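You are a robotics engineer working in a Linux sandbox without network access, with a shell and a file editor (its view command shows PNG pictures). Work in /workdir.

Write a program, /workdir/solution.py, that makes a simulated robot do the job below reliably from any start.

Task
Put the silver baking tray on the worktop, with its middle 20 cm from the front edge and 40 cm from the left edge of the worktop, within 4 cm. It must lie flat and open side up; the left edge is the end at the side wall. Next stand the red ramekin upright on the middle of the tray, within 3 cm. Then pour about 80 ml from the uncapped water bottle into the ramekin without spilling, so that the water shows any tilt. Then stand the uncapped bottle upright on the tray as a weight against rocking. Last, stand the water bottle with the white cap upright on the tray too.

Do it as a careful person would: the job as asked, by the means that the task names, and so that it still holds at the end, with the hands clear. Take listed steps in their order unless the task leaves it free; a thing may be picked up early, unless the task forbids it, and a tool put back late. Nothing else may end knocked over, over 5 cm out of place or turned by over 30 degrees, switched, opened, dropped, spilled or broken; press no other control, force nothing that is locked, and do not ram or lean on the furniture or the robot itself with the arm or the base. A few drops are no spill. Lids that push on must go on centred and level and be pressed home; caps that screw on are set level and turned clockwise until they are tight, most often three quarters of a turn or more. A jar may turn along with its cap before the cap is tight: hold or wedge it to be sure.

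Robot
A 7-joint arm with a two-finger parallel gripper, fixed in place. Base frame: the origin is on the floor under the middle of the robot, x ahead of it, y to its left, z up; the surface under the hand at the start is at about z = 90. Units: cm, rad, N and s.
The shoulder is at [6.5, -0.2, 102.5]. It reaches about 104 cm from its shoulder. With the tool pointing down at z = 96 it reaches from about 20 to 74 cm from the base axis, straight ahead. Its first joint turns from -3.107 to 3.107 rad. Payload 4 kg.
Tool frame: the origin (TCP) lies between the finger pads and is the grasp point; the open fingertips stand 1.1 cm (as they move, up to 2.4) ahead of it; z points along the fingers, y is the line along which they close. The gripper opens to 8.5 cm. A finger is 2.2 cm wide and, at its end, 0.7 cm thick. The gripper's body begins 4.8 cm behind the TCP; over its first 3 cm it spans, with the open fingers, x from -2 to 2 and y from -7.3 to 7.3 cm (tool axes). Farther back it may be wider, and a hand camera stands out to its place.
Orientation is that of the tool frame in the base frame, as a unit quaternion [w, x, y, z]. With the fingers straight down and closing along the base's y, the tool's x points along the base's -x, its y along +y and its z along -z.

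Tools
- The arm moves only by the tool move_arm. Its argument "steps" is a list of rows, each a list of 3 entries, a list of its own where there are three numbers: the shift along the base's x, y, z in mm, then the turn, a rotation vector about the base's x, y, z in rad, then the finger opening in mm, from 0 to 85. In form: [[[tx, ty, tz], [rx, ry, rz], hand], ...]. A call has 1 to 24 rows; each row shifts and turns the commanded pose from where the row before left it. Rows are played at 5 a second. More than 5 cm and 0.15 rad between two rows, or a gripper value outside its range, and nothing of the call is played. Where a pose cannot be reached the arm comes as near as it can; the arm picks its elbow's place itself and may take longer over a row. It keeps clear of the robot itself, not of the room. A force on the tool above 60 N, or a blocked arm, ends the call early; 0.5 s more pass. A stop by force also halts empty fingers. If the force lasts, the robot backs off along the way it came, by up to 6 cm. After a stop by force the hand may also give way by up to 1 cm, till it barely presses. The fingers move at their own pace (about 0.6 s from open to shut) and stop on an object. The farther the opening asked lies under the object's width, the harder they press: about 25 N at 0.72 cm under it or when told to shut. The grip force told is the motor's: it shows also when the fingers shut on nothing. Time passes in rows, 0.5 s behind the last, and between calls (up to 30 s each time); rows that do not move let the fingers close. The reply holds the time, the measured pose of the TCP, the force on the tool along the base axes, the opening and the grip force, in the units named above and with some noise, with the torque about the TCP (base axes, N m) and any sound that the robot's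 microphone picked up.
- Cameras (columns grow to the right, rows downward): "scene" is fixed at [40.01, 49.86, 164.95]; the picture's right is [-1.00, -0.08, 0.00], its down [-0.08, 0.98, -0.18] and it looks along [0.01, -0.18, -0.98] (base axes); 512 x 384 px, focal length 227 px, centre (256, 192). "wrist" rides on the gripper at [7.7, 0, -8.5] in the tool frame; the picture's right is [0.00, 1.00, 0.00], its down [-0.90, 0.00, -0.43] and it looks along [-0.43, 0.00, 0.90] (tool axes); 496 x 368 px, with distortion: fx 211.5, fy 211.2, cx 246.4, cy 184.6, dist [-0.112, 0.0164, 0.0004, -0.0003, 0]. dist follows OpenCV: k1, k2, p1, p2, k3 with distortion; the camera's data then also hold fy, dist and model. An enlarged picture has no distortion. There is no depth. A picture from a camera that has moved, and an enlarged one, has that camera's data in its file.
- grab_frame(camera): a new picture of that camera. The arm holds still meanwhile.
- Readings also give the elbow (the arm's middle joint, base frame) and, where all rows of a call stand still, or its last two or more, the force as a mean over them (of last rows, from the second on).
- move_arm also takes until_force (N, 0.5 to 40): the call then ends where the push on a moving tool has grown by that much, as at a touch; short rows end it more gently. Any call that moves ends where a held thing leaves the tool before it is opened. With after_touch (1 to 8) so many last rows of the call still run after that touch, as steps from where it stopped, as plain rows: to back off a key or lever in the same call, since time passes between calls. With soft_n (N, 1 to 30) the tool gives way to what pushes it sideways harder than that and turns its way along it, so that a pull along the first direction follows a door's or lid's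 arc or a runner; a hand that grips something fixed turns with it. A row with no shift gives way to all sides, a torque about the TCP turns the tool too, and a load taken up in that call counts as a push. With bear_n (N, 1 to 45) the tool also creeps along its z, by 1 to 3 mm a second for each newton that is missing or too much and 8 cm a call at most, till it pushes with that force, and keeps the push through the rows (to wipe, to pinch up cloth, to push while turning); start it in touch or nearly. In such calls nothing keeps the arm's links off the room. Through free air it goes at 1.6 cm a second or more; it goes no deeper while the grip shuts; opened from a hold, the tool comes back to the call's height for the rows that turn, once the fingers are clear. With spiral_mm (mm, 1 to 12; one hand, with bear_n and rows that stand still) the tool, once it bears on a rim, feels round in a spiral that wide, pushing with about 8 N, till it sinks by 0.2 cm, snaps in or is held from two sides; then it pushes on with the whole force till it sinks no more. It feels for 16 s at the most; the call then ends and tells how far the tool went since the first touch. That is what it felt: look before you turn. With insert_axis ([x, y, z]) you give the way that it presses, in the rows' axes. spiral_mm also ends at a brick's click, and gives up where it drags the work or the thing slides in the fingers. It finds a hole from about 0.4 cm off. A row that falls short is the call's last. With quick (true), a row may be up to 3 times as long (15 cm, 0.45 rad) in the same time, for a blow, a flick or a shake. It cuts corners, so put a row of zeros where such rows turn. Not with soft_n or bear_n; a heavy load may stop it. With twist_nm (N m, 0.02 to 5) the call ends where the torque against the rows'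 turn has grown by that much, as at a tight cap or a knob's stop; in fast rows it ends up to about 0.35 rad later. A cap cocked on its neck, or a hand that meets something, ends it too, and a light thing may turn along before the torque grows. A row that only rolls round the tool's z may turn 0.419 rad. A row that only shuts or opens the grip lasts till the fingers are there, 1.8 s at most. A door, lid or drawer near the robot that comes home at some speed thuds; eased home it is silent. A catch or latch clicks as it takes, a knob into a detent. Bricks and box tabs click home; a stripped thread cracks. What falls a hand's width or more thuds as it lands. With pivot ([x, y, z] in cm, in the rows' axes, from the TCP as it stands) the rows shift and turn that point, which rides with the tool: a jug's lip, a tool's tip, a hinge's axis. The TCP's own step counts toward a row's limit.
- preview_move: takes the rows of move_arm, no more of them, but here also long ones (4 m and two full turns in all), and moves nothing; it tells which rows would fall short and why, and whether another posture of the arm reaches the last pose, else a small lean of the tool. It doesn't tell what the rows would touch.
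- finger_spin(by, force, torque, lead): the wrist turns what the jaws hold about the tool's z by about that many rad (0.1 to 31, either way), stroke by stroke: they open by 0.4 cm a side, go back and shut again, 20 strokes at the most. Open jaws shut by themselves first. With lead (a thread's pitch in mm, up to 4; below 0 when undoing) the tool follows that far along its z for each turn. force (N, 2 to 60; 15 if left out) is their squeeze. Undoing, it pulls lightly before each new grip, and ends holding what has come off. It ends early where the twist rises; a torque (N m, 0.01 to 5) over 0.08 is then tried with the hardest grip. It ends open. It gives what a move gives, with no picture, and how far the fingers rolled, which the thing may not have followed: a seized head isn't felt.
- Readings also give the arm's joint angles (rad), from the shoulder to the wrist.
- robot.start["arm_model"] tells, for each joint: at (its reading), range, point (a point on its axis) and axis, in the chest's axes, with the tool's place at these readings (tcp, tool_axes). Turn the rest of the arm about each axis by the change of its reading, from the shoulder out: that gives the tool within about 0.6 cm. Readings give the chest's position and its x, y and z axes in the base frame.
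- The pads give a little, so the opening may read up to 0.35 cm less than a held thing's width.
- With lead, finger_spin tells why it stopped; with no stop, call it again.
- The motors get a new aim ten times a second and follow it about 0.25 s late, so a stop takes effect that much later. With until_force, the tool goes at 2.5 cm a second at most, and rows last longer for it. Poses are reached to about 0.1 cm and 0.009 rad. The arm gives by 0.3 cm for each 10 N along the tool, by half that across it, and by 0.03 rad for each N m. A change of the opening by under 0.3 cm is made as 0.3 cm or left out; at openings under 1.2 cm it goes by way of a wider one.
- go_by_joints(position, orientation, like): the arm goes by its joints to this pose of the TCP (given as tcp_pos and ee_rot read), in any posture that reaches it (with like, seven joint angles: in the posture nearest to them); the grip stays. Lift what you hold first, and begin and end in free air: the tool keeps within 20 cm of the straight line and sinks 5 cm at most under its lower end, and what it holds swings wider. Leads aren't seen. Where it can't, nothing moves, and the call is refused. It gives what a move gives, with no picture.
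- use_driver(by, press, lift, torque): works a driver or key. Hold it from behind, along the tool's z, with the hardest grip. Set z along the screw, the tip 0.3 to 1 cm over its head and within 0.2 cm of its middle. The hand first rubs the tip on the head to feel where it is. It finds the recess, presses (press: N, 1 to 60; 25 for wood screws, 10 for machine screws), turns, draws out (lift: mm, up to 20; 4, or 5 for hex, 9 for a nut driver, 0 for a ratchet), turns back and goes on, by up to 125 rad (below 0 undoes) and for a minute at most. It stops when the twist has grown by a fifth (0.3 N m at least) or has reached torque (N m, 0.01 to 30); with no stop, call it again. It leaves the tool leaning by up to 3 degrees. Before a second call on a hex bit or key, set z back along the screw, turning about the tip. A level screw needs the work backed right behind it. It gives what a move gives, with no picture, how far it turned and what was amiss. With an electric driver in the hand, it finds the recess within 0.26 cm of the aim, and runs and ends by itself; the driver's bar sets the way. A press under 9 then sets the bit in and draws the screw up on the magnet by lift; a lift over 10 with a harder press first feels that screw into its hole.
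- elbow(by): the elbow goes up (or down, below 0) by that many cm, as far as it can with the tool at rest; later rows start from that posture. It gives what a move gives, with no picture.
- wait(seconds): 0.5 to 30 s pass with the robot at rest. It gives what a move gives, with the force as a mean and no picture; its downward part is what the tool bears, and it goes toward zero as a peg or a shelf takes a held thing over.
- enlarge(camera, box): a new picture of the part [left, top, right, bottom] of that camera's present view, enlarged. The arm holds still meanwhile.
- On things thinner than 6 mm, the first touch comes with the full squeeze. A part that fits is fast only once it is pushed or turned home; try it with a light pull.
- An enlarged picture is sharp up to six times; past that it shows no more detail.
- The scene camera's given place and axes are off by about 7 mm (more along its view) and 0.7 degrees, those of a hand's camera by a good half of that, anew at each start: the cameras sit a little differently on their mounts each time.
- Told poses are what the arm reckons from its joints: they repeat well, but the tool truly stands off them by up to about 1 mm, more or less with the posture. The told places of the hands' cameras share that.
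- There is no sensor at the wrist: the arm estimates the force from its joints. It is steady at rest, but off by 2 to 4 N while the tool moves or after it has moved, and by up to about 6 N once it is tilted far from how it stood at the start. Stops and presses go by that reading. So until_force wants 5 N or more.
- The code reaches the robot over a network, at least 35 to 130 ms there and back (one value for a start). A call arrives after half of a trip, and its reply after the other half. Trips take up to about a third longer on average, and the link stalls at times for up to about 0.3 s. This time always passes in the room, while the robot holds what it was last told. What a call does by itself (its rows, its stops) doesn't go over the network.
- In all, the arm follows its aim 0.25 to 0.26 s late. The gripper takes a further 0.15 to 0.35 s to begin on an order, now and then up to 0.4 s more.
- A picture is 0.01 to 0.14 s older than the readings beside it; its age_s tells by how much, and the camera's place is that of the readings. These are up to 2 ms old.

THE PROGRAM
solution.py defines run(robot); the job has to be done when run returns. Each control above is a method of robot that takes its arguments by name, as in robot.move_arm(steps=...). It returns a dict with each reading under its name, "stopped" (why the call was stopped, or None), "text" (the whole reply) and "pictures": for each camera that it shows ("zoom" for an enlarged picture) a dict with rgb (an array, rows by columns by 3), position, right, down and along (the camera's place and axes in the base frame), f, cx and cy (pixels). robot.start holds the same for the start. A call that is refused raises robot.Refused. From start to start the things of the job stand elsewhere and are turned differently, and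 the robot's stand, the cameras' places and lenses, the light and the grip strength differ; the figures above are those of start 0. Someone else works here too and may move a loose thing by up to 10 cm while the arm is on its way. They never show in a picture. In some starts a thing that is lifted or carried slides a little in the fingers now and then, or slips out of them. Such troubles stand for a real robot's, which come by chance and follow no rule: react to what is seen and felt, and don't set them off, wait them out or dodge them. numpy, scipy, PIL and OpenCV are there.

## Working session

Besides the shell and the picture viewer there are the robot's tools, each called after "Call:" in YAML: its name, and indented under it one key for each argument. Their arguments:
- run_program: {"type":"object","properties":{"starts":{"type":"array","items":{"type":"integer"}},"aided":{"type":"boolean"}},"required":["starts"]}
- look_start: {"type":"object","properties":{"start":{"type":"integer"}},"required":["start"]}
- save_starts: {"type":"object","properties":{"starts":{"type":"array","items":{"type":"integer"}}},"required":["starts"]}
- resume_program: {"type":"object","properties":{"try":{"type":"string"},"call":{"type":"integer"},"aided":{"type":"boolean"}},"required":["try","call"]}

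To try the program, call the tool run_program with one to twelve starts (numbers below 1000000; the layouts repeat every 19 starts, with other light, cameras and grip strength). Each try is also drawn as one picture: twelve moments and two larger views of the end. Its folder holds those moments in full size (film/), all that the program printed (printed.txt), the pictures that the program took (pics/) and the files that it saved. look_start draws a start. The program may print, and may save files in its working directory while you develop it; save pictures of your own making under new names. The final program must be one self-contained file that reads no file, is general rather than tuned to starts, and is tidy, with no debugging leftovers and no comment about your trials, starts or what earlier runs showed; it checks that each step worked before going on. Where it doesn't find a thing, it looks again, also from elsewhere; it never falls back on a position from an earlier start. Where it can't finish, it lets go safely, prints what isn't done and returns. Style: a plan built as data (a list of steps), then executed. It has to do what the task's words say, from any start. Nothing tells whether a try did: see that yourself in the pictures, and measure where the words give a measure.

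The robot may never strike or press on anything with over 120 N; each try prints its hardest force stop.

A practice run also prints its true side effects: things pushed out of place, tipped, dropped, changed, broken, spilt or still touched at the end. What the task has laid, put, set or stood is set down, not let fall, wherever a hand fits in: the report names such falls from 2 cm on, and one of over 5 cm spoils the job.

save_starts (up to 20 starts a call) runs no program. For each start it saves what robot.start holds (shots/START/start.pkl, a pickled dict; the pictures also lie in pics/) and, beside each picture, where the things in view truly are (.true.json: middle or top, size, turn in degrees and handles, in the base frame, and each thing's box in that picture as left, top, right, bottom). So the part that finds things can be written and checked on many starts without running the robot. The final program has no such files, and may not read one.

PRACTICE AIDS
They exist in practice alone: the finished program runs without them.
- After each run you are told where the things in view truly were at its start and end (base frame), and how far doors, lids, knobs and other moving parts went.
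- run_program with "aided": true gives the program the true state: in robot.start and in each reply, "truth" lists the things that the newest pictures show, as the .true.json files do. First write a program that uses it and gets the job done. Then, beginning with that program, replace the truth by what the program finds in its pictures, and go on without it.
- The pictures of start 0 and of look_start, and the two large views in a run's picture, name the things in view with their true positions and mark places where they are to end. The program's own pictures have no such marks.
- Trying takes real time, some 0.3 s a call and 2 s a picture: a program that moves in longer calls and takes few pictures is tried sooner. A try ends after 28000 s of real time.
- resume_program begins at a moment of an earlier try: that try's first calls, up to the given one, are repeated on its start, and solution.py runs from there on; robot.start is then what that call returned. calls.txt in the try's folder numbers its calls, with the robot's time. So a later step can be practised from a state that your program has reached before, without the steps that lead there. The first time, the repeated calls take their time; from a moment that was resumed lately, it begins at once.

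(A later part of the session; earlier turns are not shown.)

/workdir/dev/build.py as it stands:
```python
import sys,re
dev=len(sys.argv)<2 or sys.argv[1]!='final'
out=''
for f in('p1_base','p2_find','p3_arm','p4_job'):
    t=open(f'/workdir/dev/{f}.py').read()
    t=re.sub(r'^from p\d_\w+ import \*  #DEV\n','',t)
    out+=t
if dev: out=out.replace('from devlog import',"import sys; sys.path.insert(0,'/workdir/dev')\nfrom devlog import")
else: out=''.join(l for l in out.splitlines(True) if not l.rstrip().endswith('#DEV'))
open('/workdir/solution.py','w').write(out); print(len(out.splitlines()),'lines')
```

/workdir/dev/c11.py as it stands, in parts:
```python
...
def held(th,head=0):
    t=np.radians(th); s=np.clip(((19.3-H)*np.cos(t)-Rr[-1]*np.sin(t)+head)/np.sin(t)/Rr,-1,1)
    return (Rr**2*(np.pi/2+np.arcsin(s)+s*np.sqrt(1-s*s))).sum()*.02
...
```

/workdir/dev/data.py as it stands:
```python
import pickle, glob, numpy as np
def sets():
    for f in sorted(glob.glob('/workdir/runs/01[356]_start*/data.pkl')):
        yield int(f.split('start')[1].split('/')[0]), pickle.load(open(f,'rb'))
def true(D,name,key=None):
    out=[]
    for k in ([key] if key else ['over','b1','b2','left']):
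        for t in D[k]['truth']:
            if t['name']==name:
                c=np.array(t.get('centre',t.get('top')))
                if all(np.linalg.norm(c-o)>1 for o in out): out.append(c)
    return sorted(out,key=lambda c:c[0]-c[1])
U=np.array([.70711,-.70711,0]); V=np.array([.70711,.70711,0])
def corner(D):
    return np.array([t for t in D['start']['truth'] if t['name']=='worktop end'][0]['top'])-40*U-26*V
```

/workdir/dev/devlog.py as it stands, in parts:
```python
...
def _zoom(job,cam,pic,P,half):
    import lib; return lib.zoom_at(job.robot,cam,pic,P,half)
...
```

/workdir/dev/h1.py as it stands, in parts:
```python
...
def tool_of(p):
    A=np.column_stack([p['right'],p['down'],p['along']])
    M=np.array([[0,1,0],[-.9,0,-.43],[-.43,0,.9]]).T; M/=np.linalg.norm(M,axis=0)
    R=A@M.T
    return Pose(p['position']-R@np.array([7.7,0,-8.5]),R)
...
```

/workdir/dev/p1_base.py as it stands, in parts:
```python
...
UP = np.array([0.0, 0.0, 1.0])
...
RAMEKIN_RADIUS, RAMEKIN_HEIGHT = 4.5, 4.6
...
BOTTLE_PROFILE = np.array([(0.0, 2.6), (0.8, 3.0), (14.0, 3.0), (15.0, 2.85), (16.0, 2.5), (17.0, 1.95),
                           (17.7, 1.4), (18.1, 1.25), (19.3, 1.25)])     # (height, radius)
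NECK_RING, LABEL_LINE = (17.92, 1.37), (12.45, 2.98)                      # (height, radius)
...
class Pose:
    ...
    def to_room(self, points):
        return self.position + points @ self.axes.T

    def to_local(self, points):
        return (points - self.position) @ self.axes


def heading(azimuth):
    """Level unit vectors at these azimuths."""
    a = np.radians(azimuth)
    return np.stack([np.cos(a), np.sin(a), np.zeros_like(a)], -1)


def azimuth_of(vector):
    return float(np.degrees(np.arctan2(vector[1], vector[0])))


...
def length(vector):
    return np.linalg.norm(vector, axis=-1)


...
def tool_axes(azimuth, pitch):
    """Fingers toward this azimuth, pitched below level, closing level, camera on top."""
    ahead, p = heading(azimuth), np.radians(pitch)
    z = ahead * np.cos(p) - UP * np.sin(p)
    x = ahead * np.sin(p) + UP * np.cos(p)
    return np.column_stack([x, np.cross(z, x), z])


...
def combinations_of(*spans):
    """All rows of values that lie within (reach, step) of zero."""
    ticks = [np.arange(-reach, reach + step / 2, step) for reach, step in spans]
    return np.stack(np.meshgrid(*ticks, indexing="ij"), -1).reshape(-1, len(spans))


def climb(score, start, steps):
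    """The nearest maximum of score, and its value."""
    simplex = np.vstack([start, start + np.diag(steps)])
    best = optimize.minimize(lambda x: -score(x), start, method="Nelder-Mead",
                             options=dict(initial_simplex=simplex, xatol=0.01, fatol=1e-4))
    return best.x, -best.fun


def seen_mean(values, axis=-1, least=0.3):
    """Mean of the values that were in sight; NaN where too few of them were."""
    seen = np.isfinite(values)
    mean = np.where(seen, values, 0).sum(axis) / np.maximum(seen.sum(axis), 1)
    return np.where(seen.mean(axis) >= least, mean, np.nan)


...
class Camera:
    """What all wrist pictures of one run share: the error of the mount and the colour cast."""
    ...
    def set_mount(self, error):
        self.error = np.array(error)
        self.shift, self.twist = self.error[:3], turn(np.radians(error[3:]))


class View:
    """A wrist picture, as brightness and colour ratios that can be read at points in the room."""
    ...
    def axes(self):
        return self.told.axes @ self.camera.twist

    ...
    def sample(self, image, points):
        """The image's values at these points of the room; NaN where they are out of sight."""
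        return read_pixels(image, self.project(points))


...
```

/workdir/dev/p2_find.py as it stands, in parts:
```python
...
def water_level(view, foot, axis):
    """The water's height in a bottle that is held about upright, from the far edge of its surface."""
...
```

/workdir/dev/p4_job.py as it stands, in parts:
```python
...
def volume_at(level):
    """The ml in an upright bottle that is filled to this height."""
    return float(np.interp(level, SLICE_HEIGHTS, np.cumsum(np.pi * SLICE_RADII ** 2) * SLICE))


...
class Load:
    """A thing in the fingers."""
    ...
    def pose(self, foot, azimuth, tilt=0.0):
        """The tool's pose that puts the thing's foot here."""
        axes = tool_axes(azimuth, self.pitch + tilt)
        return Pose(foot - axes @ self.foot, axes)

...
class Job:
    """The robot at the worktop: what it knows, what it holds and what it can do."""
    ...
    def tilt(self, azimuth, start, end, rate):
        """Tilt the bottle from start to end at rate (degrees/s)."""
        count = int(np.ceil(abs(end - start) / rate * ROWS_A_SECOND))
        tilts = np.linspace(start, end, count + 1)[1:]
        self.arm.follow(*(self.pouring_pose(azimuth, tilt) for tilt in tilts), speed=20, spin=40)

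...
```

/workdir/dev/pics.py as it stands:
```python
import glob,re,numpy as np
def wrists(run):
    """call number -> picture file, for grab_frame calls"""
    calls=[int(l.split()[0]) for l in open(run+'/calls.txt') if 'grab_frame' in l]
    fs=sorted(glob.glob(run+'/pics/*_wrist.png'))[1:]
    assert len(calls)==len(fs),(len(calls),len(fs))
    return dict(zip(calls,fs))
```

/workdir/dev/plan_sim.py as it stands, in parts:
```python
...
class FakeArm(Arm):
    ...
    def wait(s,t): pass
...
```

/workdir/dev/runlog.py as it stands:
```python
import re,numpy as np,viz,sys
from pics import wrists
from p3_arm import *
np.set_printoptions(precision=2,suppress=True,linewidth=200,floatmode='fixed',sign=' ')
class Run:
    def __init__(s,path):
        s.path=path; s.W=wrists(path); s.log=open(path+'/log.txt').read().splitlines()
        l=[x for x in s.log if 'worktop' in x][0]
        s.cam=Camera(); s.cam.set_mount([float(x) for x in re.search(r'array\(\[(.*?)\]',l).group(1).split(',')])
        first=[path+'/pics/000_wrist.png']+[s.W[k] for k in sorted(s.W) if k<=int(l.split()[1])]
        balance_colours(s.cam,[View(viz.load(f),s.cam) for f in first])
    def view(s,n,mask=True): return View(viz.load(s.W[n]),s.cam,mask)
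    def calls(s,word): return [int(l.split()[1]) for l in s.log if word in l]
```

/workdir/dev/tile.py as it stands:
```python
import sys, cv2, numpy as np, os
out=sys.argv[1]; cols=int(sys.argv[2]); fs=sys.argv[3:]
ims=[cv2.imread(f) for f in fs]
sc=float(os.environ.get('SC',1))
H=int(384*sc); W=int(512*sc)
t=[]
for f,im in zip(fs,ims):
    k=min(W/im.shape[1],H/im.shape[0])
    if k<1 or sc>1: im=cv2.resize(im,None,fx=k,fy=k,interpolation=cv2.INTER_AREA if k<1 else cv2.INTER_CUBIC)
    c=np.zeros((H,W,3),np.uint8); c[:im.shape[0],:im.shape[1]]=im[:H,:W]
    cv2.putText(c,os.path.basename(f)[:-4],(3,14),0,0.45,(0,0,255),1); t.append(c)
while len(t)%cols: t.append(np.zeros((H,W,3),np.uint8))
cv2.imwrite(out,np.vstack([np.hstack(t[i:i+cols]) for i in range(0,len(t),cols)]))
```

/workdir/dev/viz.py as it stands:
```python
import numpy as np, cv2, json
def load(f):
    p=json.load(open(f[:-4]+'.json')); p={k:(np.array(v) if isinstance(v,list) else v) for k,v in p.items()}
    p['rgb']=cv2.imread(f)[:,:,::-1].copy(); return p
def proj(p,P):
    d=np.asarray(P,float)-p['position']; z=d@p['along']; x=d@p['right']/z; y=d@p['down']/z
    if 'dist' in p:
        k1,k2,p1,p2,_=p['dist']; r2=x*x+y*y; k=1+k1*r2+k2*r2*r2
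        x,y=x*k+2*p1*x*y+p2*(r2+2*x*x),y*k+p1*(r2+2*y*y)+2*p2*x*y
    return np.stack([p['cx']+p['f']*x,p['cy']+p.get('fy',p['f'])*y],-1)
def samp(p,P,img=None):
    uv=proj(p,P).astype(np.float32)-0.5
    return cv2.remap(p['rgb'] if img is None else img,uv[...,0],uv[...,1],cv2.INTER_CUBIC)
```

```bash
cd /workdir; grep -n "worktop\|grip \|ramekin \[\|survey" runs/025_start65/log.txt | head -12; cat > dev/resume.py <<'E'
import sys; sys.path.insert(0,'/workdir/dev')
from p4_job import *
import pickle
def resumed(robot,opening):
    st=dict(robot.start)
    D=pickle.load(open('/workdir/runs/015_start44/data.pkl','rb'))['start']
    st.setdefault('arm_model',D['arm_model']); st['pictures']=D['pictures']
    class R:
        start=st; Refused=robot.Refused
        def __getattr__(s,k): return getattr(robot,k)
    job=Job(R()); job.arm.opening=float(opening); return job
E
cat > solution.py <<'E'
import sys; sys.path.insert(0,'/workdir/dev')
from resume import *
def run(robot):
    job=resumed(robot,55.3); arm=job.arm
    az=azimuth_of(np.cross(UP,arm.pose.axes[:,1])); job.scene.feet['ramekin']=np.array([23.7,42.9,90.4])
    job.load=Load('uncapped',-9*tool_axes(0.,15)[2]+0.3*tool_axes(0.,15)[0],15.,[])
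    print(az,arm.reading['finger_gap'],arm.reading['grasp_force'])
    t=66
    for nxt in (72,74,76,78,79,80,81):
        job.tilt(az,t,nxt,2.5); t=nxt
        arm.wait(3); robot.grab_frame(camera='wrist'); robot.enlarge(camera='wrist',box=[122,0,370,184])
    job.tilt(az,t,54,15); job.tilt(az,54,45,15); arm.wait(1); robot.grab_frame(camera='wrist'); job.tilt(az,45,0,20); arm.wait(2)
    robot.grab_frame(camera='wrist')
E
```

```text
1:   23   7 worktop [-18.7   56.88  90.  ] 45.13691727722889 (149, np.float64(0.06809745329159078), array([-0.1 , -0.11, -0.01, -0.4 , -0.62, -0.1 ]))
2:   36  11 survey 2 tray [46.47 39.48] -45.0 [34.17 10.25] [48.16  3.07] [67.28  0.69] [0.63 0.52]
9:   74  25 survey 2 tray [23.7  42.66] -44.2 [34.17 10.28] [48.16  3.08] [67.29  0.68] [0.64 0.52]
11:   74  25   chose grip the ramekin 1.00
12:   79  27   confirm ramekin [-0.22  0.2   0.  ] 0.4461194148102135
13:   80  29   confirm ramekin [ 0.09 -0.01  0.  ] 0.6270468023472763
17:  108  41   true move ramekin [34.2 10.1 92.3] -> [23.7 42.7 92.7] tilt 0 tcp [ 22.68  19.91 126.98]
18:  115  43 survey 2 tray [23.7  42.65] -44.3 [23.63 43.2 ] [48.17  3.06] [67.33  0.67] [0.64 0.54]
20:  115  43   chose grip the uncapped bottle 0.97
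28:  129  58   grip 57.0 6.01 9.5
29:  132  60   grip 54.8 5.87 17.5
31:  132  61       true-est [-0.04  0.41 -0.03] tilt 0 est 0.7 grip h 9.1
```

Call:
resume_program:
  try: "runs/025_start65"
  call: 79
  aided: true

```text
start 65: the program ran to its end; ended at 196 s after 35 calls; force stops 0; side effects: water is still touched; picture: runs/026_start65/film.png
truly, at the start (base frame, cm): baking tray middle [46.7, 39.6, 90.9], turned -45.0 degrees; worktop end top [28.3, 46.7, 90.0], turned -45.0 degrees; ramekin middle [34.2, 10.1, 92.3], turned -19.0 degrees; baking sheet top [46.7, 39.6, 90.4], turned -45.0 degrees; water bottle middle [48.2, 2.8, 99.6], turned 119.0 degrees; water bottle middle [67.4, 0.4, 99.6], turned 97.0 degrees; bottle cap middle [67.4, 0.4, 108.9], turned 97.0 degrees
truly, at the end (base frame, cm): baking tray middle [23.9, 42.7, 90.9], turned -44.0 degrees; worktop end top [28.3, 46.7, 90.0], turned -45.0 degrees; ramekin middle [23.7, 42.7, 92.7], turned -14.0 degrees; baking sheet top [23.9, 42.7, 90.4], turned -44.0 degrees; water bottle middle [28.3, 32.1, 103.4], turned 167.0 degrees; water bottle middle [67.4, 0.4, 99.6], turned 97.0 degrees; dial middle [-4.2, 56.6, 94.8], turned to 0.0 degrees (shut 0.0, open 355.0); kitchen timer middle [-4.2, 56.6, 91.7], turned -30.0 degrees
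truly, parts that move: dial turns from 0 (shut) to 355 (open) degrees: 0 at the start, 0 to 0 on the way, 0 at the end; right tin cupboard door turns from 0 (shut) to 85 (open) degrees: 0 at the start, 0 to 0 on the way, 0 at the end; top tool unit drawer slides from 0 (shut) to 475 (open) mm: 0 at the start, 0 to 0 on the way, 0 at the end
113.19787646166075 5.87 17.2
```

```bash
cd /workdir; ls runs/026_start65/pics/*.png | xargs -n1 basename | tr '\n' ' '; SC=1 python3 dev/tile.py /tmp/a.png 4 $(ls runs/026_start65/pics/*_zoom.png) $(ls runs/026_start65/pics/*_wrist.png | tail -5)
```

```text
099_wrist.png 103_wrist.png 104_zoom.png 108_wrist.png 109_zoom.png 112_wrist.png 113_zoom.png 117_wrist.png 118_zoom.png 121_wrist.png 122_zoom.png 126_wrist.png 127_zoom.png 130_wrist.png 131_zoom.png 136_wrist.png 139_wrist.png 
```

View /tmp/a.png

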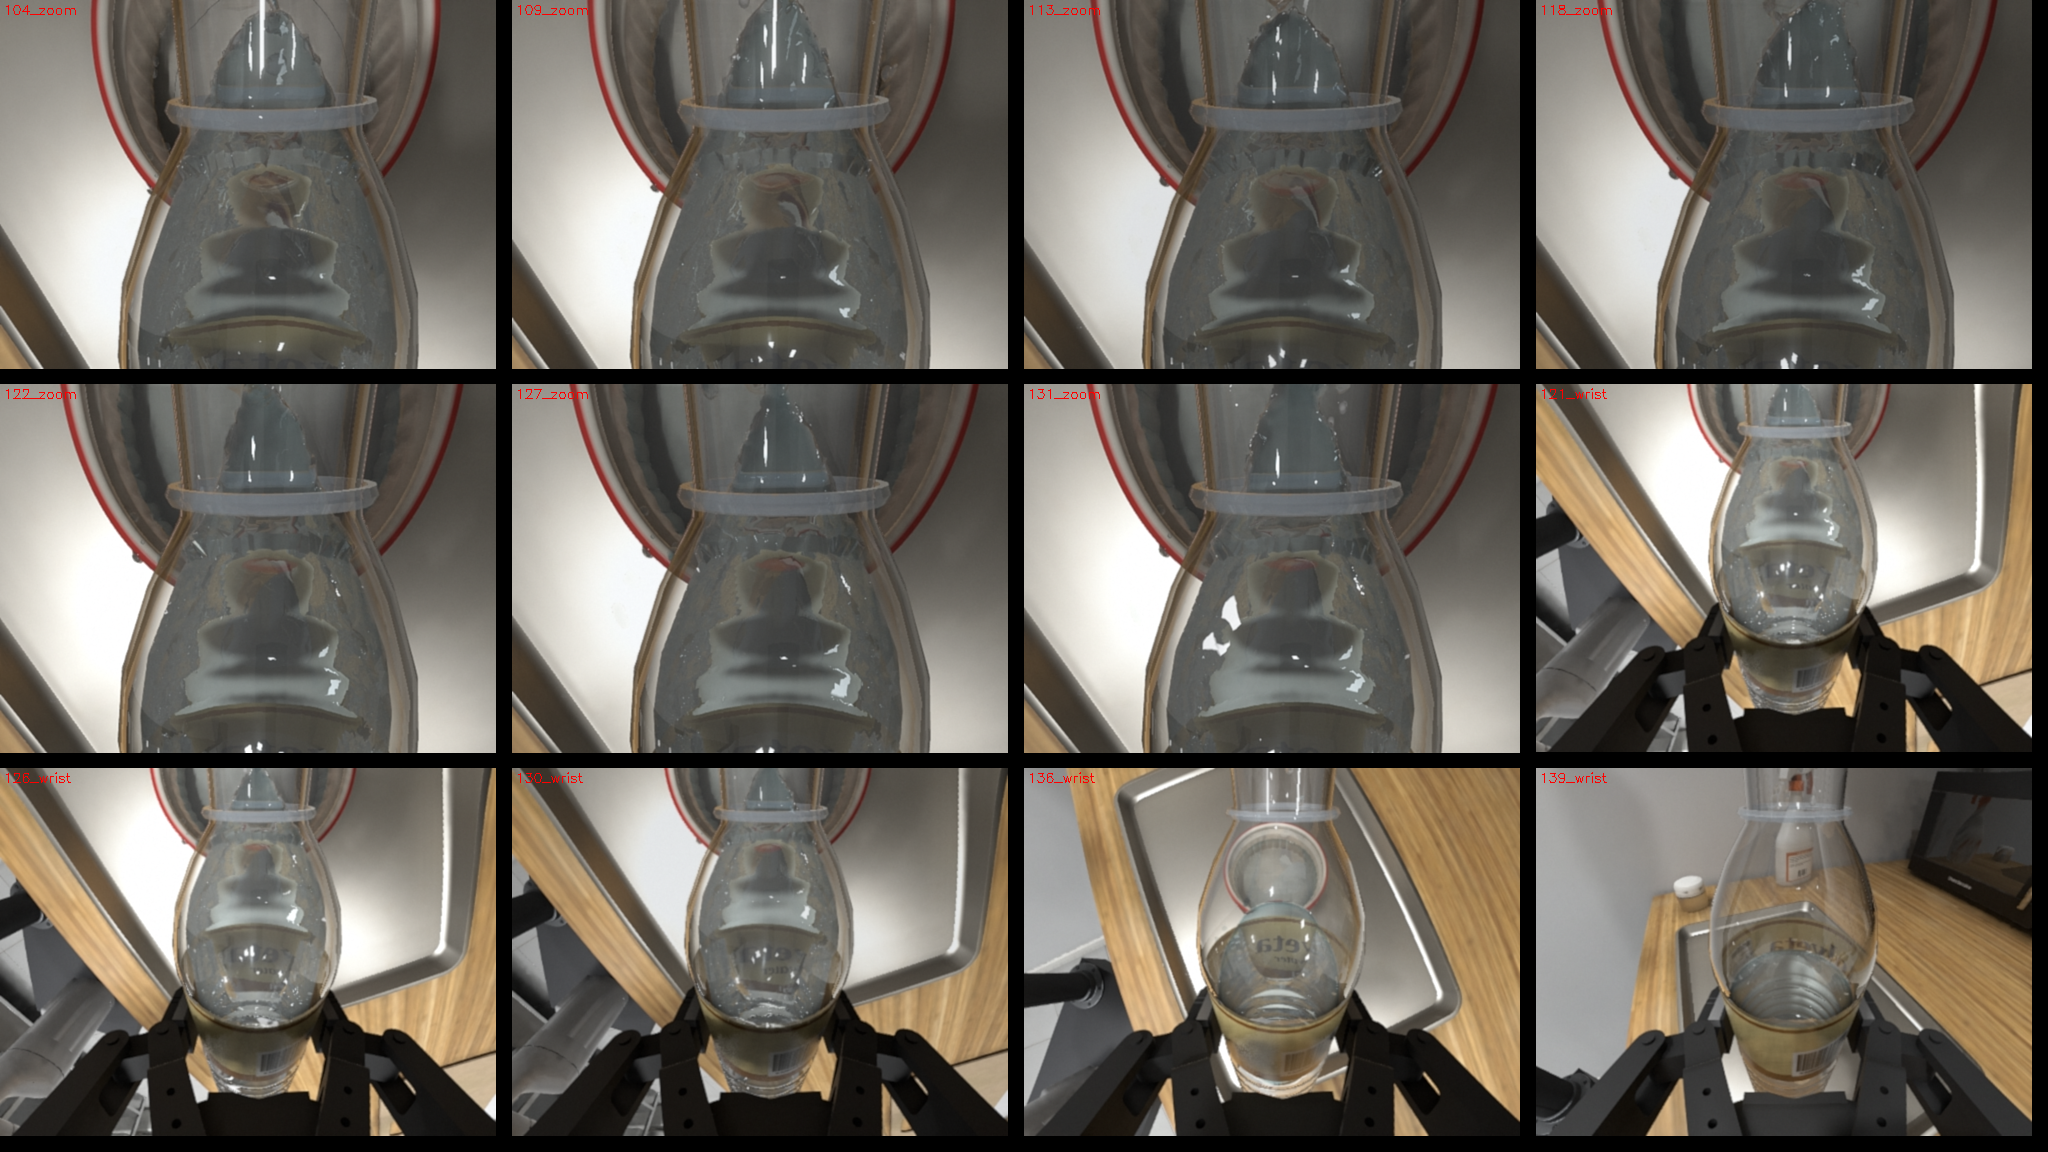

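```bash
cd /workdir/dev; python3 build.py; cat > w1.py <<'E'
from runlog import *
import glob
r=Run('/workdir/runs/025_start65'); P='/workdir/runs/026_start65/pics/'
def rim(view,near,angles):
    red=np.clip(view.red-view.yellow,0,.8); arc=heading(angles)
    def sc(p):
        f=np.r_[p[:2],near[2]+RAMEKIN_HEIGHT+p[2]]
        on,a,b=(view.sample(red,f+(4.5+o)*arc) for o in(-.1,-.5,.3)); return np.nan_to_num(seen_mean(on-np.maximum(a,b)))
    G=combinations_of((1,.1),(1,.1),(0,1))+[*near[:2],0]
    g=max(G,key=sc); p,s=climb(sc,g,[.05,.05,.05]); return np.r_[p[:2],near[2]+p[2]],s
rows=[]
for f in sorted(glob.glob(P+'*_zoom.png')):
    v=View(viz.load(f),r.cam,False); az=113.2
    ang=az+np.r_[np.arange(60,140,1.5),np.arange(-140,-60,1.5)]
    foot,s=rim(v,np.array([23.7,42.9,90.4]),ang); print(f[-12:],foot,s,v.position-foot)
    z=np.arange(4.6,0,-.02); pts=foot+z[:,None,None]*UP+4.0*heading(ang)
    L=v.sample(v.light,pts); B=v.sample(-(2*v.red+v.yellow),pts)
    rows.append(np.hstack([np.nan_to_num((L-3)*110),np.nan_to_num(128+B*300)]))
    rows[-1][::50,::4]=255
img=np.clip(np.vstack([np.hstack(rows[:4]),np.hstack(rows[4:]+[rows[0]*0])]),0,255).astype(np.uint8)
cv2.imwrite('/tmp/a.png',cv2.resize(img,None,fx=2.2,fy=2))
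v=View(viz.load(P+'139_wrist.png'),r.cam,False)
from h1 import tool_of
import pickle
d=pickle.load(open('/workdir/runs/025_start65/held.pkl','rb')); T=tool_of(viz.load(P+'139_wrist.png')); ax=T.axes@tool_axes(0.,15)[2]
l=water_level(v,T.to_room(d['marks'][0])-NECK_RING[0]*ax,ax); print(l,volume_at(l),[x for x in r.log if 'level' in x])
E
python3 w1.py
```

```text
1329 lines
104_zoom.png [ 23.73  43.06  90.34] 0.6869124019847197 [ 1.34 -3.59 16.57]
109_zoom.png [ 23.69  43.09  90.37] 0.7030976295471192 [ 1.19 -3.32 16.22]
113_zoom.png [ 23.71  43.09  90.39] 0.7340481732342694 [ 1.14 -3.02 15.72]
118_zoom.png [ 23.73  43.06  90.36] 0.7491257895886059 [ 1.06 -2.89 15.69]
122_zoom.png [ 23.76  43.02  90.33] 0.7423728307088217 [ 0.90 -2.64 15.72]
127_zoom.png [ 23.73  43.08  90.35] 0.7525677400476792 [ 0.93 -2.60 15.56]
131_zoom.png [ 23.72  43.05  90.35] 0.76062292211196 [ 0.80 -2.48 15.56]Traceback (most recent call last):
  File "/workdir/dev/w1.py", line 26, in <module>
    l=water_level(v,T.to_room(d['marks'][0])-NECK_RING[0]*ax,ax); print(l,volume_at(l),[x for x in r.log if 'level' in x])
                                                                          ^^^^^^^^^
NameError: name 'volume_at' is not defined
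```

View /tmp/a.png

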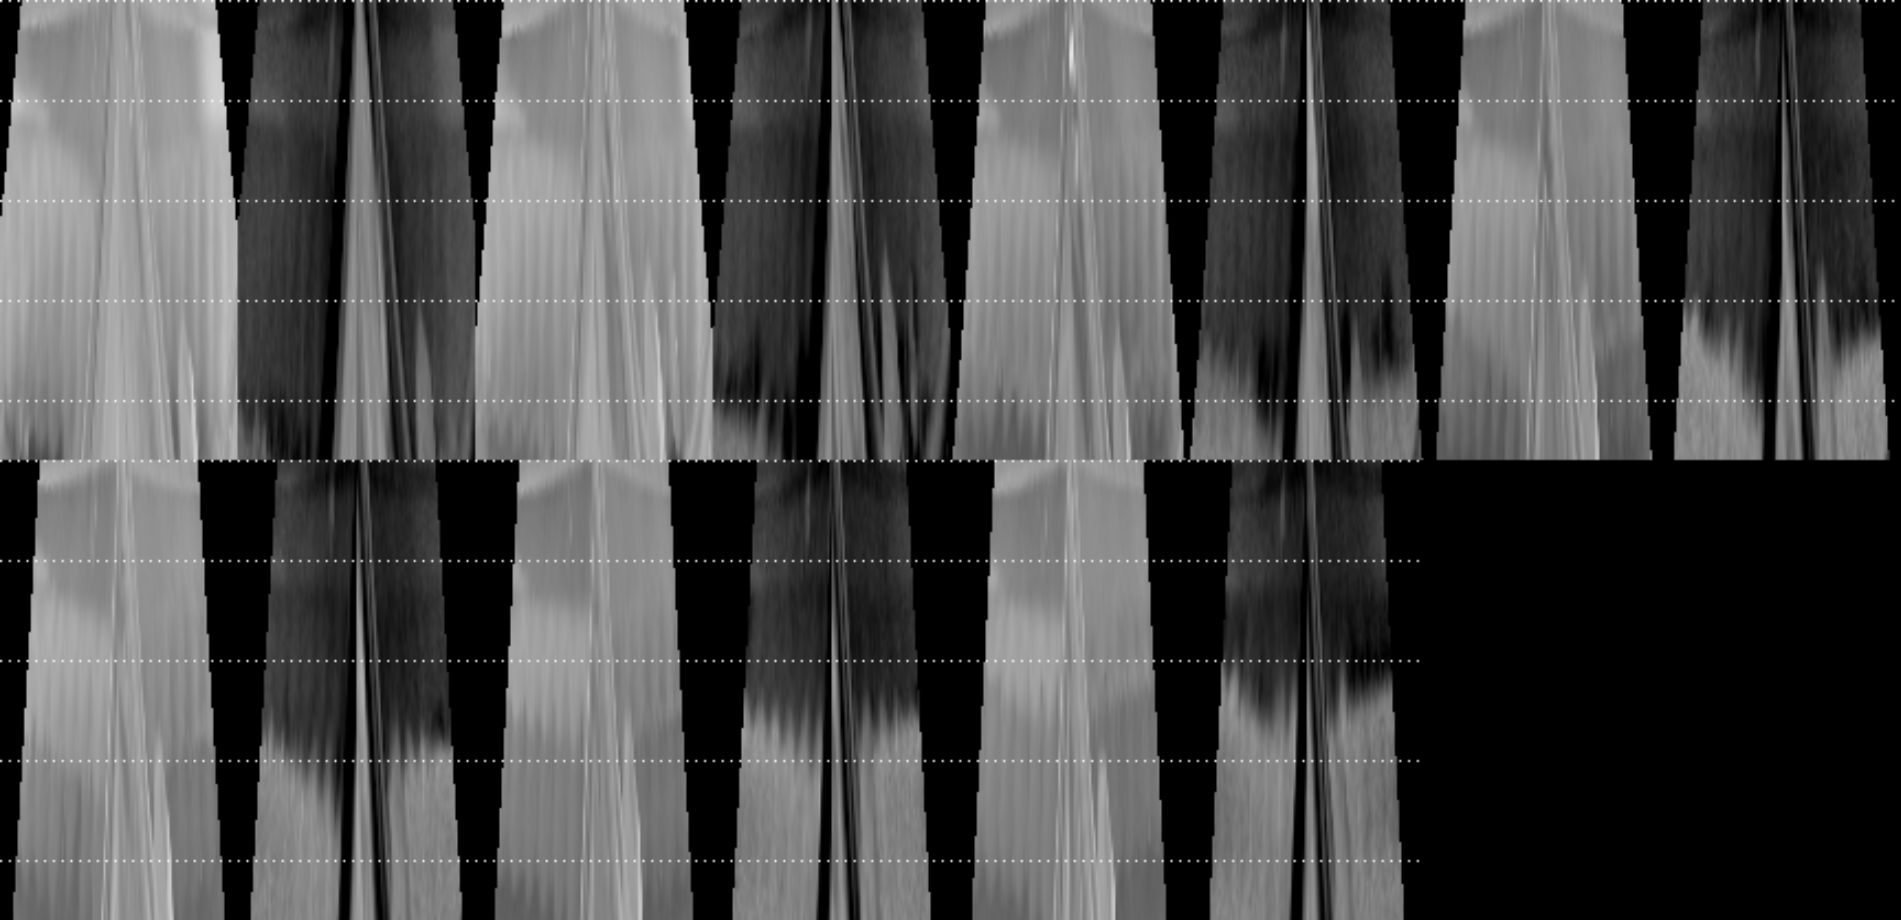

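```bash
cd /workdir/dev; sed -i 's/^from p3_arm import \*/from p4_job import */' runlog.py; python3 w1.py | tail -1; cat > w2.py <<'E'
from runlog import *
import glob
def rim(view,near,angles):
    red=np.clip(view.red-view.yellow,0,.8); arc=heading(angles)
    def sc(p):
        f=np.r_[p[:2],near[2]+RAMEKIN_HEIGHT]
        on,a,b=(view.sample(red,f+(4.5+p[2]+o)*arc) for o in(-.1,-.4,.3)); return np.nan_to_num(seen_mean(on-np.maximum(a,b)))
    G=combinations_of((1,.1),(1,.1),(0,1))+[*near[:2],0]
    g=max(G,key=sc); p,s=climb(sc,g,[.05,.05,.05]); return np.r_[p[:2],near[2]],p[2],s
tiles=[]
for run,ram in (('024_start58',(24,49.1)),('025_start65',(23.7,42.7)),('025_start66',(24,49.3)),('025_start67',(27.1,45.3)),('025_start68',(27.4,45.8)),('025_start60',(24,49.2))):
    r=Run('/workdir/runs/'+run); v=View(viz.load(sorted(glob.glob(r.path+'/pics/*_zoom.png'))[-1]),r.cam,False)
    az=azimuth_of(np.r_[ram,0]-v.position)
    foot,dr,s=rim(v,np.r_[ram,90.4],az+np.arange(-100,100,3.)); blue=-(2*v.red+v.yellow)
    # fit waterline circle: radius and height
    ang=az+np.arange(-110,111,2.)
    def sc(p):
        c=foot+UP*p[1]; return np.nanmean(v.sample(blue,c+(p[0]-.08)*heading(ang))-v.sample(blue,c+(p[0]+.08)*heading(ang)))
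    G=combinations_of((.4,.04),(1.5,.04))+[3.9,2.2]; p,s2=climb(sc,max(G,key=sc),[.03,.03])
    print(run,foot,'dr %.2f'%dr,'cam',v.position-foot,'water r,z',p,'%.2f'%s2,[l.split()[3] for l in r.log if 'poured' in l][-1])
E
python3 w2.py
```

```text
10.699999999999964 285.08845134518424 ['  136  65   level 14.38 385 ml 188/9', '  171  87   level 11.84 316 ml 213/55', '  196  98   level 11.32 302 ml 212/59']
024_start58 [ 24.06  49.13  90.40] dr 0.01 cam [ -3.45 -12.10  39.41] water r,z [ 4.31  4.64] 1.42 80.0
025_start65 [ 23.74  43.01  90.40] dr 0.00 cam [ -3.46 -12.42  39.45] water r,z [ 4.32  4.61] 1.30 82.9
025_start66 [ 23.99  49.26  90.40] dr 0.00 cam [ -3.02 -12.17  39.58] water r,z [ 4.29  4.67] 1.72 86.5
025_start67 [ 27.08  45.19  90.40] dr 0.02 cam [ -3.63 -12.57  39.13] water r,z [ 4.32  4.65] 1.50 85.0
025_start68 [ 27.44  45.84  90.40] dr -0.03 cam [ -3.52 -12.41  39.98] water r,z [ 4.27  4.63] 1.53 81.2
025_start60 [ 23.94  49.06  90.40] dr 0.02 cam [ -3.27 -13.09  39.44] water r,z [ 4.31  4.67] 1.23 63.3
```

```bash
cd /workdir/dev; sed -i 's/blue=-(2\*v.red+v.yellow)/blue=np.clip(-(2*v.red+v.yellow),-.45,1)/; s/G=combinations_of((.4,.04),(1.5,.04))+\[3.9,2.2\]/G=combinations_of((.3,.02),(1.,.04))+[3.75,2.2]/' w2.py; python3 w2.py
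```

```text
024_start58 [ 24.06  49.13  90.40] dr 0.01 cam [ -3.45 -12.10  39.41] water r,z [ 3.81  2.74] 0.20 80.0
025_start65 [ 23.74  43.01  90.40] dr 0.00 cam [ -3.46 -12.42  39.45] water r,z [ 3.85  2.68] 0.21 82.9
025_start66 [ 23.99  49.26  90.40] dr 0.00 cam [ -3.02 -12.17  39.58] water r,z [ 3.83  2.84] 0.23 86.5
025_start67 [ 27.08  45.19  90.40] dr 0.02 cam [ -3.63 -12.57  39.13] water r,z [ 3.82  2.83] 0.23 85.0
025_start68 [ 27.44  45.84  90.40] dr -0.03 cam [ -3.52 -12.41  39.98] water r,z [ 3.83  2.55] 0.23 81.2
025_start60 [ 23.94  49.06  90.40] dr 0.02 cam [ -3.27 -13.09  39.44] water r,z [ 3.79  2.43] 0.19 63.3
```

```bash
cd /workdir/dev
cat plan_sim.py; time python3 plan_sim.py 2>&1 | tail -22
```

```text
# offline check of the planner (no physics): true places, perfect moves
import sys,os,pickle; sys.path.insert(0,'/workdir/dev')
import devlog; LOGS=[]; devlog.LOG=lambda *a: LOGS.append(' '.join(map(str,a))); devlog.HELD=lambda *a:0
import p1_base
if 'PITCH' in os.environ: p1_base.BOTTLE_GRIP_PITCH=float(os.environ['PITCH'])
import p4_job; from p4_job import *
from data import *
class FakeRobot:
    class Refused(Exception): pass
    def __init__(s,start): s.start=start
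class FakeArm(Arm):
    worst=9
    def travel(s,pose):
        m=s.posture(pose)[1]
        if m<0: raise Trouble('no way')
        s.pose=pose
    def play(s,poses,speed,spin,**k):
        for p in (poses[len(poses)//2],poses[-1]):
            m=s.posture(p)[1]
            if m<s.worst: s.worst=m; s.worst_at=sys._getframe(2).f_code.co_name
        s.pose=poses[-1]
    def feel(s,pose,force): s.pose=pose.moved(UP*1.5); return True
    def grip(s,o): s.opening=o; return (1.0,25) if o==0 else (6.0,18)
    def wait(s,t): pass
class FakeJob(Job):
    def look(s): return None
    def check_hold(s,*a,**k): return None
    def gauge(s): return 388 if s.full_ml is None else s.left_ml
    def pour_once(s,az):
        for a,b in((0,45),(45,82),(82,0)): s.tilt(az,a,b,30)
        s.left_ml=308
    def lift(s,name,azimuth,pitch):
        foot=s.scene.feet[name]; s.load=Load(name,s.arm.pose.to_local(foot),pitch,[(foot,azimuth)]); s.carry([(foot+UP*LIFT,azimuth)])
    def survey(s): pass
    def pin_bottle(s,n): pass
Scene.confirm=lambda *a,**k: True
p4_job.find_tray=lambda v,near,reach:(near,JOB.scene.tray_azimuth); p4_job.find_tray.dbg=0
def setup(s,D,rng=None):
    global JOB
    j=JOB=FakeJob(FakeRobot(D['start'])); j.arm.__class__=FakeArm; sc=j.scene; c=corner(D)
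    sc.set_front_edge(V,c@V); sc.left=c@U
    sc.set_tray(flat(true(D,'baking tray')[0])+UP*90,-45.)
    b=true(D,'water bottle'); sc.feet={'ramekin':flat(true(D,'ramekin')[0])+UP*90,'uncapped':flat(b[0])+UP*90,'capped':flat(b[1])+UP*90}
    import cal; cm=cal.cam(s,D); sc.views=[View(D[k]['pic'],cm) for k in('over','b1')]
    return j
def go(j,before=None):
    n=0
    while n<12:
        un=[st for st in PLAN if not st.done(j)]
        if not un: return 'ok %d'%n
        n+=1
        if before: before(j,PLAN.index(un[0]))
        try:
            slid=un[0] is PLAN[0]; feet=dict(j.scene.feet)
            p4_job.attempt(j,un[0]) if hasattr(p4_job,'attempt') else un[0].do(j)
            if slid and all(feet[k] is j.scene.feet[k] for k in feet): j.scene.set_tray(j.scene.tray_goal,-45.)
        except Trouble as t: return 'FAIL %s: %s'%(un[0].words[:20],t)
    return 'FAIL loop'
if __name__=='__main__':
    for s,D in sets():
        LOGS.clear(); j=setup(s,D); r=go(j)
        print(s,r,'margin %.2f'%j.arm.worst,j.arm.worst_at,' '.join(l.split()[-1] for l in LOGS if 'chose' in l))
38 ok 5 margin 0.19 withdraw 0.49 0.49 1.00 1.00 1.00 1.00 1.00 1.00 1.00
39 ok 5 margin 0.23 withdraw 1.00 1.00 1.00 1.00 1.00 1.00 1.00 1.00 1.00
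40 ok 5 margin 0.09 withdraw 1.00 1.00 1.00 1.00 0.71 1.00 1.00 1.00 1.00
41 ok 5 margin 0.23 withdraw 1.00 1.00 1.00 1.00 0.57 0.61 1.00 1.00 1.00
42 ok 5 margin 0.12 withdraw 1.00 1.00 1.00 1.00 1.00 1.00 1.00 1.00 1.00
43 ok 5 margin 0.19 withdraw 1.00 1.00 1.00 1.00 1.00 1.00 1.00 1.00 1.00
44 ok 5 margin 0.23 withdraw 0.94 0.94 1.00 1.00 0.83 1.00 1.00 1.00 1.00
45 ok 5 margin 0.12 withdraw 1.00 1.00 1.00 1.00 1.00 1.00 1.00 1.00 1.00
46 ok 5 margin 0.08 withdraw 1.00 1.00 1.00 1.00 0.98 1.00 1.00 1.00 1.00
47 ok 5 margin 0.23 withdraw 0.83 0.83 1.00 1.00 1.00 1.00 1.00 1.00 1.00
48 ok 5 margin 0.26 withdraw 1.00 1.00 1.00 1.00 0.67 1.00 1.00 1.00 1.00
49 ok 5 margin 0.26 withdraw 0.54 0.54 1.00 1.00 0.89 1.00 1.00 1.00 1.00
50 ok 5 margin 0.23 withdraw 1.00 1.00 1.00 1.00 0.96 1.00 1.00 1.00 1.00
51 ok 5 margin 0.17 withdraw 0.70 0.70 1.00 1.00 1.00 1.00 1.00 1.00 1.00
52 ok 5 margin 0.12 withdraw 1.00 1.00 1.00 1.00 1.00 1.00 1.00 1.00 1.00
53 ok 5 margin 0.22 withdraw 1.00 1.00 1.00 1.00 0.97 1.00 1.00 1.00 1.00
54 ok 5 margin 0.09 withdraw 1.00 1.00 1.00 1.00 0.25 0.81 1.00 1.00 1.00
55 ok 5 margin 0.26 withdraw 1.00 1.00 1.00 1.00 0.87 1.00 1.00 1.00 1.00
56 ok 5 margin 0.23 withdraw 1.00 1.00 1.00 1.00 1.00 1.00 1.00 1.00 1.00
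real	0m20.289s
user	0m20.117s
sys	0m0.251s
```

```bash
cd /workdir/dev; (PITCH=8 python3 plan_sim.py > /tmp/p8 2>&1 &  PITCH=4 python3 plan_sim.py > /tmp/p4 2>&1; wait); paste /tmp/p8 /tmp/p4 | sed 's/1\.00/1/g'
```

```text
38 ok 5 margin 0.19 withdraw 0.49 0.49 1 1 0.84 1 1 1 1	38 ok 5 margin 0.19 withdraw 0.49 0.49 1 1 0.84 1 1 1 1
39 ok 5 margin 0.21 withdraw 1 1 1 1 0.83 1 1 1 1	39 ok 5 margin 0.11 withdraw 1 1 1 1 0.76 0.95 0.84 1 1
40 ok 5 margin 0.01 withdraw 1 1 1 1 0.59 0.86 0.67 1 0.93	40 ok 5 margin 0.10 withdraw 1 1 1 1 0.43 0.65 0.47 1 0.78
41 ok 5 margin 0.10 withdraw 1 1 1 1 0.30 0.45 0.78 1 1	41 ok 5 margin 0.10 withdraw 1 1 1 1 0.22 0.34 0.61 1 0.95
42 ok 5 margin 0.12 withdraw 1 1 1 1 0.95 1 1 1 1	42 ok 5 margin 0.12 withdraw 1 1 1 1 0.95 1 1 1 1
43 ok 5 margin 0.19 withdraw 1 1 1 1 0.87 1 1 1 1	43 ok 5 margin 0.19 withdraw 1 1 1 1 0.84 1 1 1 1
44 ok 5 margin 0.21 withdraw 0.94 0.94 1 1 0.70 1 1 1 1	44 ok 5 margin 0.10 withdraw 0.94 0.94 1 1 0.56 0.88 0.90 1 1
45 ok 5 margin 0.12 withdraw 1 1 1 1 0.84 1 1 1 1	45 ok 5 margin 0.12 withdraw 1 1 1 1 0.84 1 1 1 1
46 ok 5 margin 0.00 withdraw 1 1 1 1 0.74 1 1 1 0.92	46 ok 5 margin 0.09 withdraw 1 1 1 1 0.74 1 1 1 0.73
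47 ok 5 margin 0.21 withdraw 0.83 0.83 1 1 0.80 1 1 1 1	47 ok 5 margin 0.11 withdraw 0.83 0.83 1 1 0.79 1 1 1 1
48 ok 5 margin 0.10 withdraw 1 1 1 1 0.49 0.71 1 1 1	48 ok 5 margin 0.10 withdraw 1 1 1 1 0.41 0.71 1 1 1
49 ok 5 margin 0.11 withdraw 0.54 0.54 1 1 0.75 1 0.98 1 1	49 ok 5 margin 0.11 withdraw 0.54 0.54 1 1 0.63 0.87 0.79 1 1
50 ok 5 margin 0.21 withdraw 1 1 1 1 0.72 1 1 1 1	50 ok 5 margin 0.11 withdraw 1 1 1 1 0.64 0.90 0.83 1 1
51 ok 5 margin 0.17 withdraw 0.70 0.70 1 1 0.93 1 1 1 1	51 ok 5 margin 0.12 withdraw 0.70 0.70 1 1 0.84 1 0.90 1 1
52 ok 5 margin 0.12 withdraw 1 1 1 1 0.86 1 1 1 1	52 ok 5 margin 0.12 withdraw 1 1 1 1 0.76 1 1 1 1
53 ok 5 margin 0.21 withdraw 1 1 1 1 0.76 1 1 1 1	53 ok 5 margin 0.11 withdraw 1 1 1 1 0.71 1 1 1 1
54 ok 5 margin 0.01 withdraw 1 1 1 1 0.13 0.45 0.86 1 0.93	54 ok 5 margin 0.10 withdraw 1 1 1 1 0.09 0.34 0.64 0.98 0.78
55 ok 5 margin 0.10 withdraw 1 1 1 1 0.69 1 0.98 1 1	55 ok 5 margin 0.10 withdraw 1 1 1 1 0.60 0.92 0.82 1 0.93
56 ok 5 margin 0.21 withdraw 1 1 1 1 0.92 1 1 1 1	56 ok 5 margin 0.11 withdraw 1 1 1 1 0.91 1 1 1 1
```

```bash
cd /workdir/dev; cat > held.py <<'E'
import pickle,glob,sys
sys.path.insert(0,'/workdir/dev')
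from p4_job import *
np.set_printoptions(precision=2,suppress=True,linewidth=200,floatmode='fixed',sign=' ')
def records(run):
    f=open('/workdir/runs/%s/held.pkl'%run,'rb')
    while True:
        try: d=pickle.load(f)
        except EOFError: return
        c=Camera(); c.set_mount(d['cam'][0]); c.cast=d['cam'][1]
        d['view']=View(d['pic'],c,False); d['T']=Pose(*d['tool']); d['run']=run; d['centre']=d['T'].to_local(np.array(d['truth']['centre']))
        yield d
def grips(runs):
    out=[]
    for r in runs:
        for d in records(r):
            if d['first']: out.append([])
            out[-1].append(d)
    return out
RUNS=[p.split('/')[-2] for p in sorted(glob.glob('/workdir/runs/*/held.pkl')) if '023_' not in p]
E
cat > e1.py <<'E'
from held import *
G=grips(RUNS)
z=np.arange(20.5,6,-.02); tiles=[]
acc={}
for g in G:
    d0=g[0]; ax=tool_axes(0.,d0['pitch'])[2]; foot=d0['marks'][0]-NECK_RING[0]*ax
    S=[];Hh=[]
    for d in g:
        if length(d['centre']-d0['centre'])>.2: break
        v=d['view']; T=d['T']; cam=T.to_local(v.position)-foot; H=cam@ax; e1=cam-H*ax; D=length(e1); e1/=D; e2=np.cross(ax,e1)
        r=np.interp(z,*BOTTLE_PROFILE.T); sl=ndimage.gaussian_filter1d(np.gradient(r,z),12)
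        cphi=np.clip((r-sl*(z-H))/D,-.95,.95); sphi=np.sqrt(1-cphi**2); dr=np.arange(-.5,.5,.01)
        out=[]
        for s in(-1,1):
            P=foot+z[:,None,None]*ax+(r[:,None]+dr)[...,None]*(cphi[:,None]*e1+s*sphi[:,None]*e2)[:,None]
            L=v.sample(v.light,T.to_room(P)); out.append(np.abs(np.gradient(L,axis=1))[:,::s])
        S.append(np.hstack(out))
        a=np.radians(np.arange(-55,56,2.))
        P=foot+z[:,None,None]*ax+r[:,None,None]*(np.cos(a)[:,None]*e1+np.sin(a)[:,None]*e2)
        Hh.append(np.hstack([v.sample(v.light,T.to_room(P))*100-300,128+300*v.sample(v.yellow-1.75*v.red,T.to_room(P))]))
    print(d0['run'],d0['name'],len(S),'D %.2f H %.2f'%(D,H))
    if len(S)>3: tiles.append(np.hstack([np.nan_to_num(seen_mean(np.array(S),0))*6000,np.nan_to_num(seen_mean(np.array(Hh),0))]))
for t in tiles:
    t[25::50,::5]=255; t[::5,[50,150]]=255
img=np.clip(np.hstack(tiles[:6]),0,255).astype(np.uint8); cv2.imwrite('/tmp/a.png',cv2.resize(img,None,fx=1.07,fy=1.3))
E
python3 e1.py
```

```text
024_start58 uncapped 15 D 6.38 H 18.93
024_start58 capped 1 D 6.57 H 18.90
025_start59 uncapped 1 D 6.65 H 18.78
025_start59 uncapped 1 D 6.02 H 18.51
025_start60 uncapped 10 D 6.85 H 18.54
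025_start65 uncapped 16 D 6.39 H 18.49
025_start65 capped 8 D 6.56 H 18.34
025_start66 uncapped 17 D 6.76 H 19.06
025_start66 capped 8 D 6.87 H 18.99
025_start67 uncapped 15 D 6.69 H 18.20
025_start68 uncapped 3 D 6.71 H 19.23
025_start68 uncapped 15 D 6.67 H 19.18
025_start68 capped 1 D 6.69 H 19.20
```

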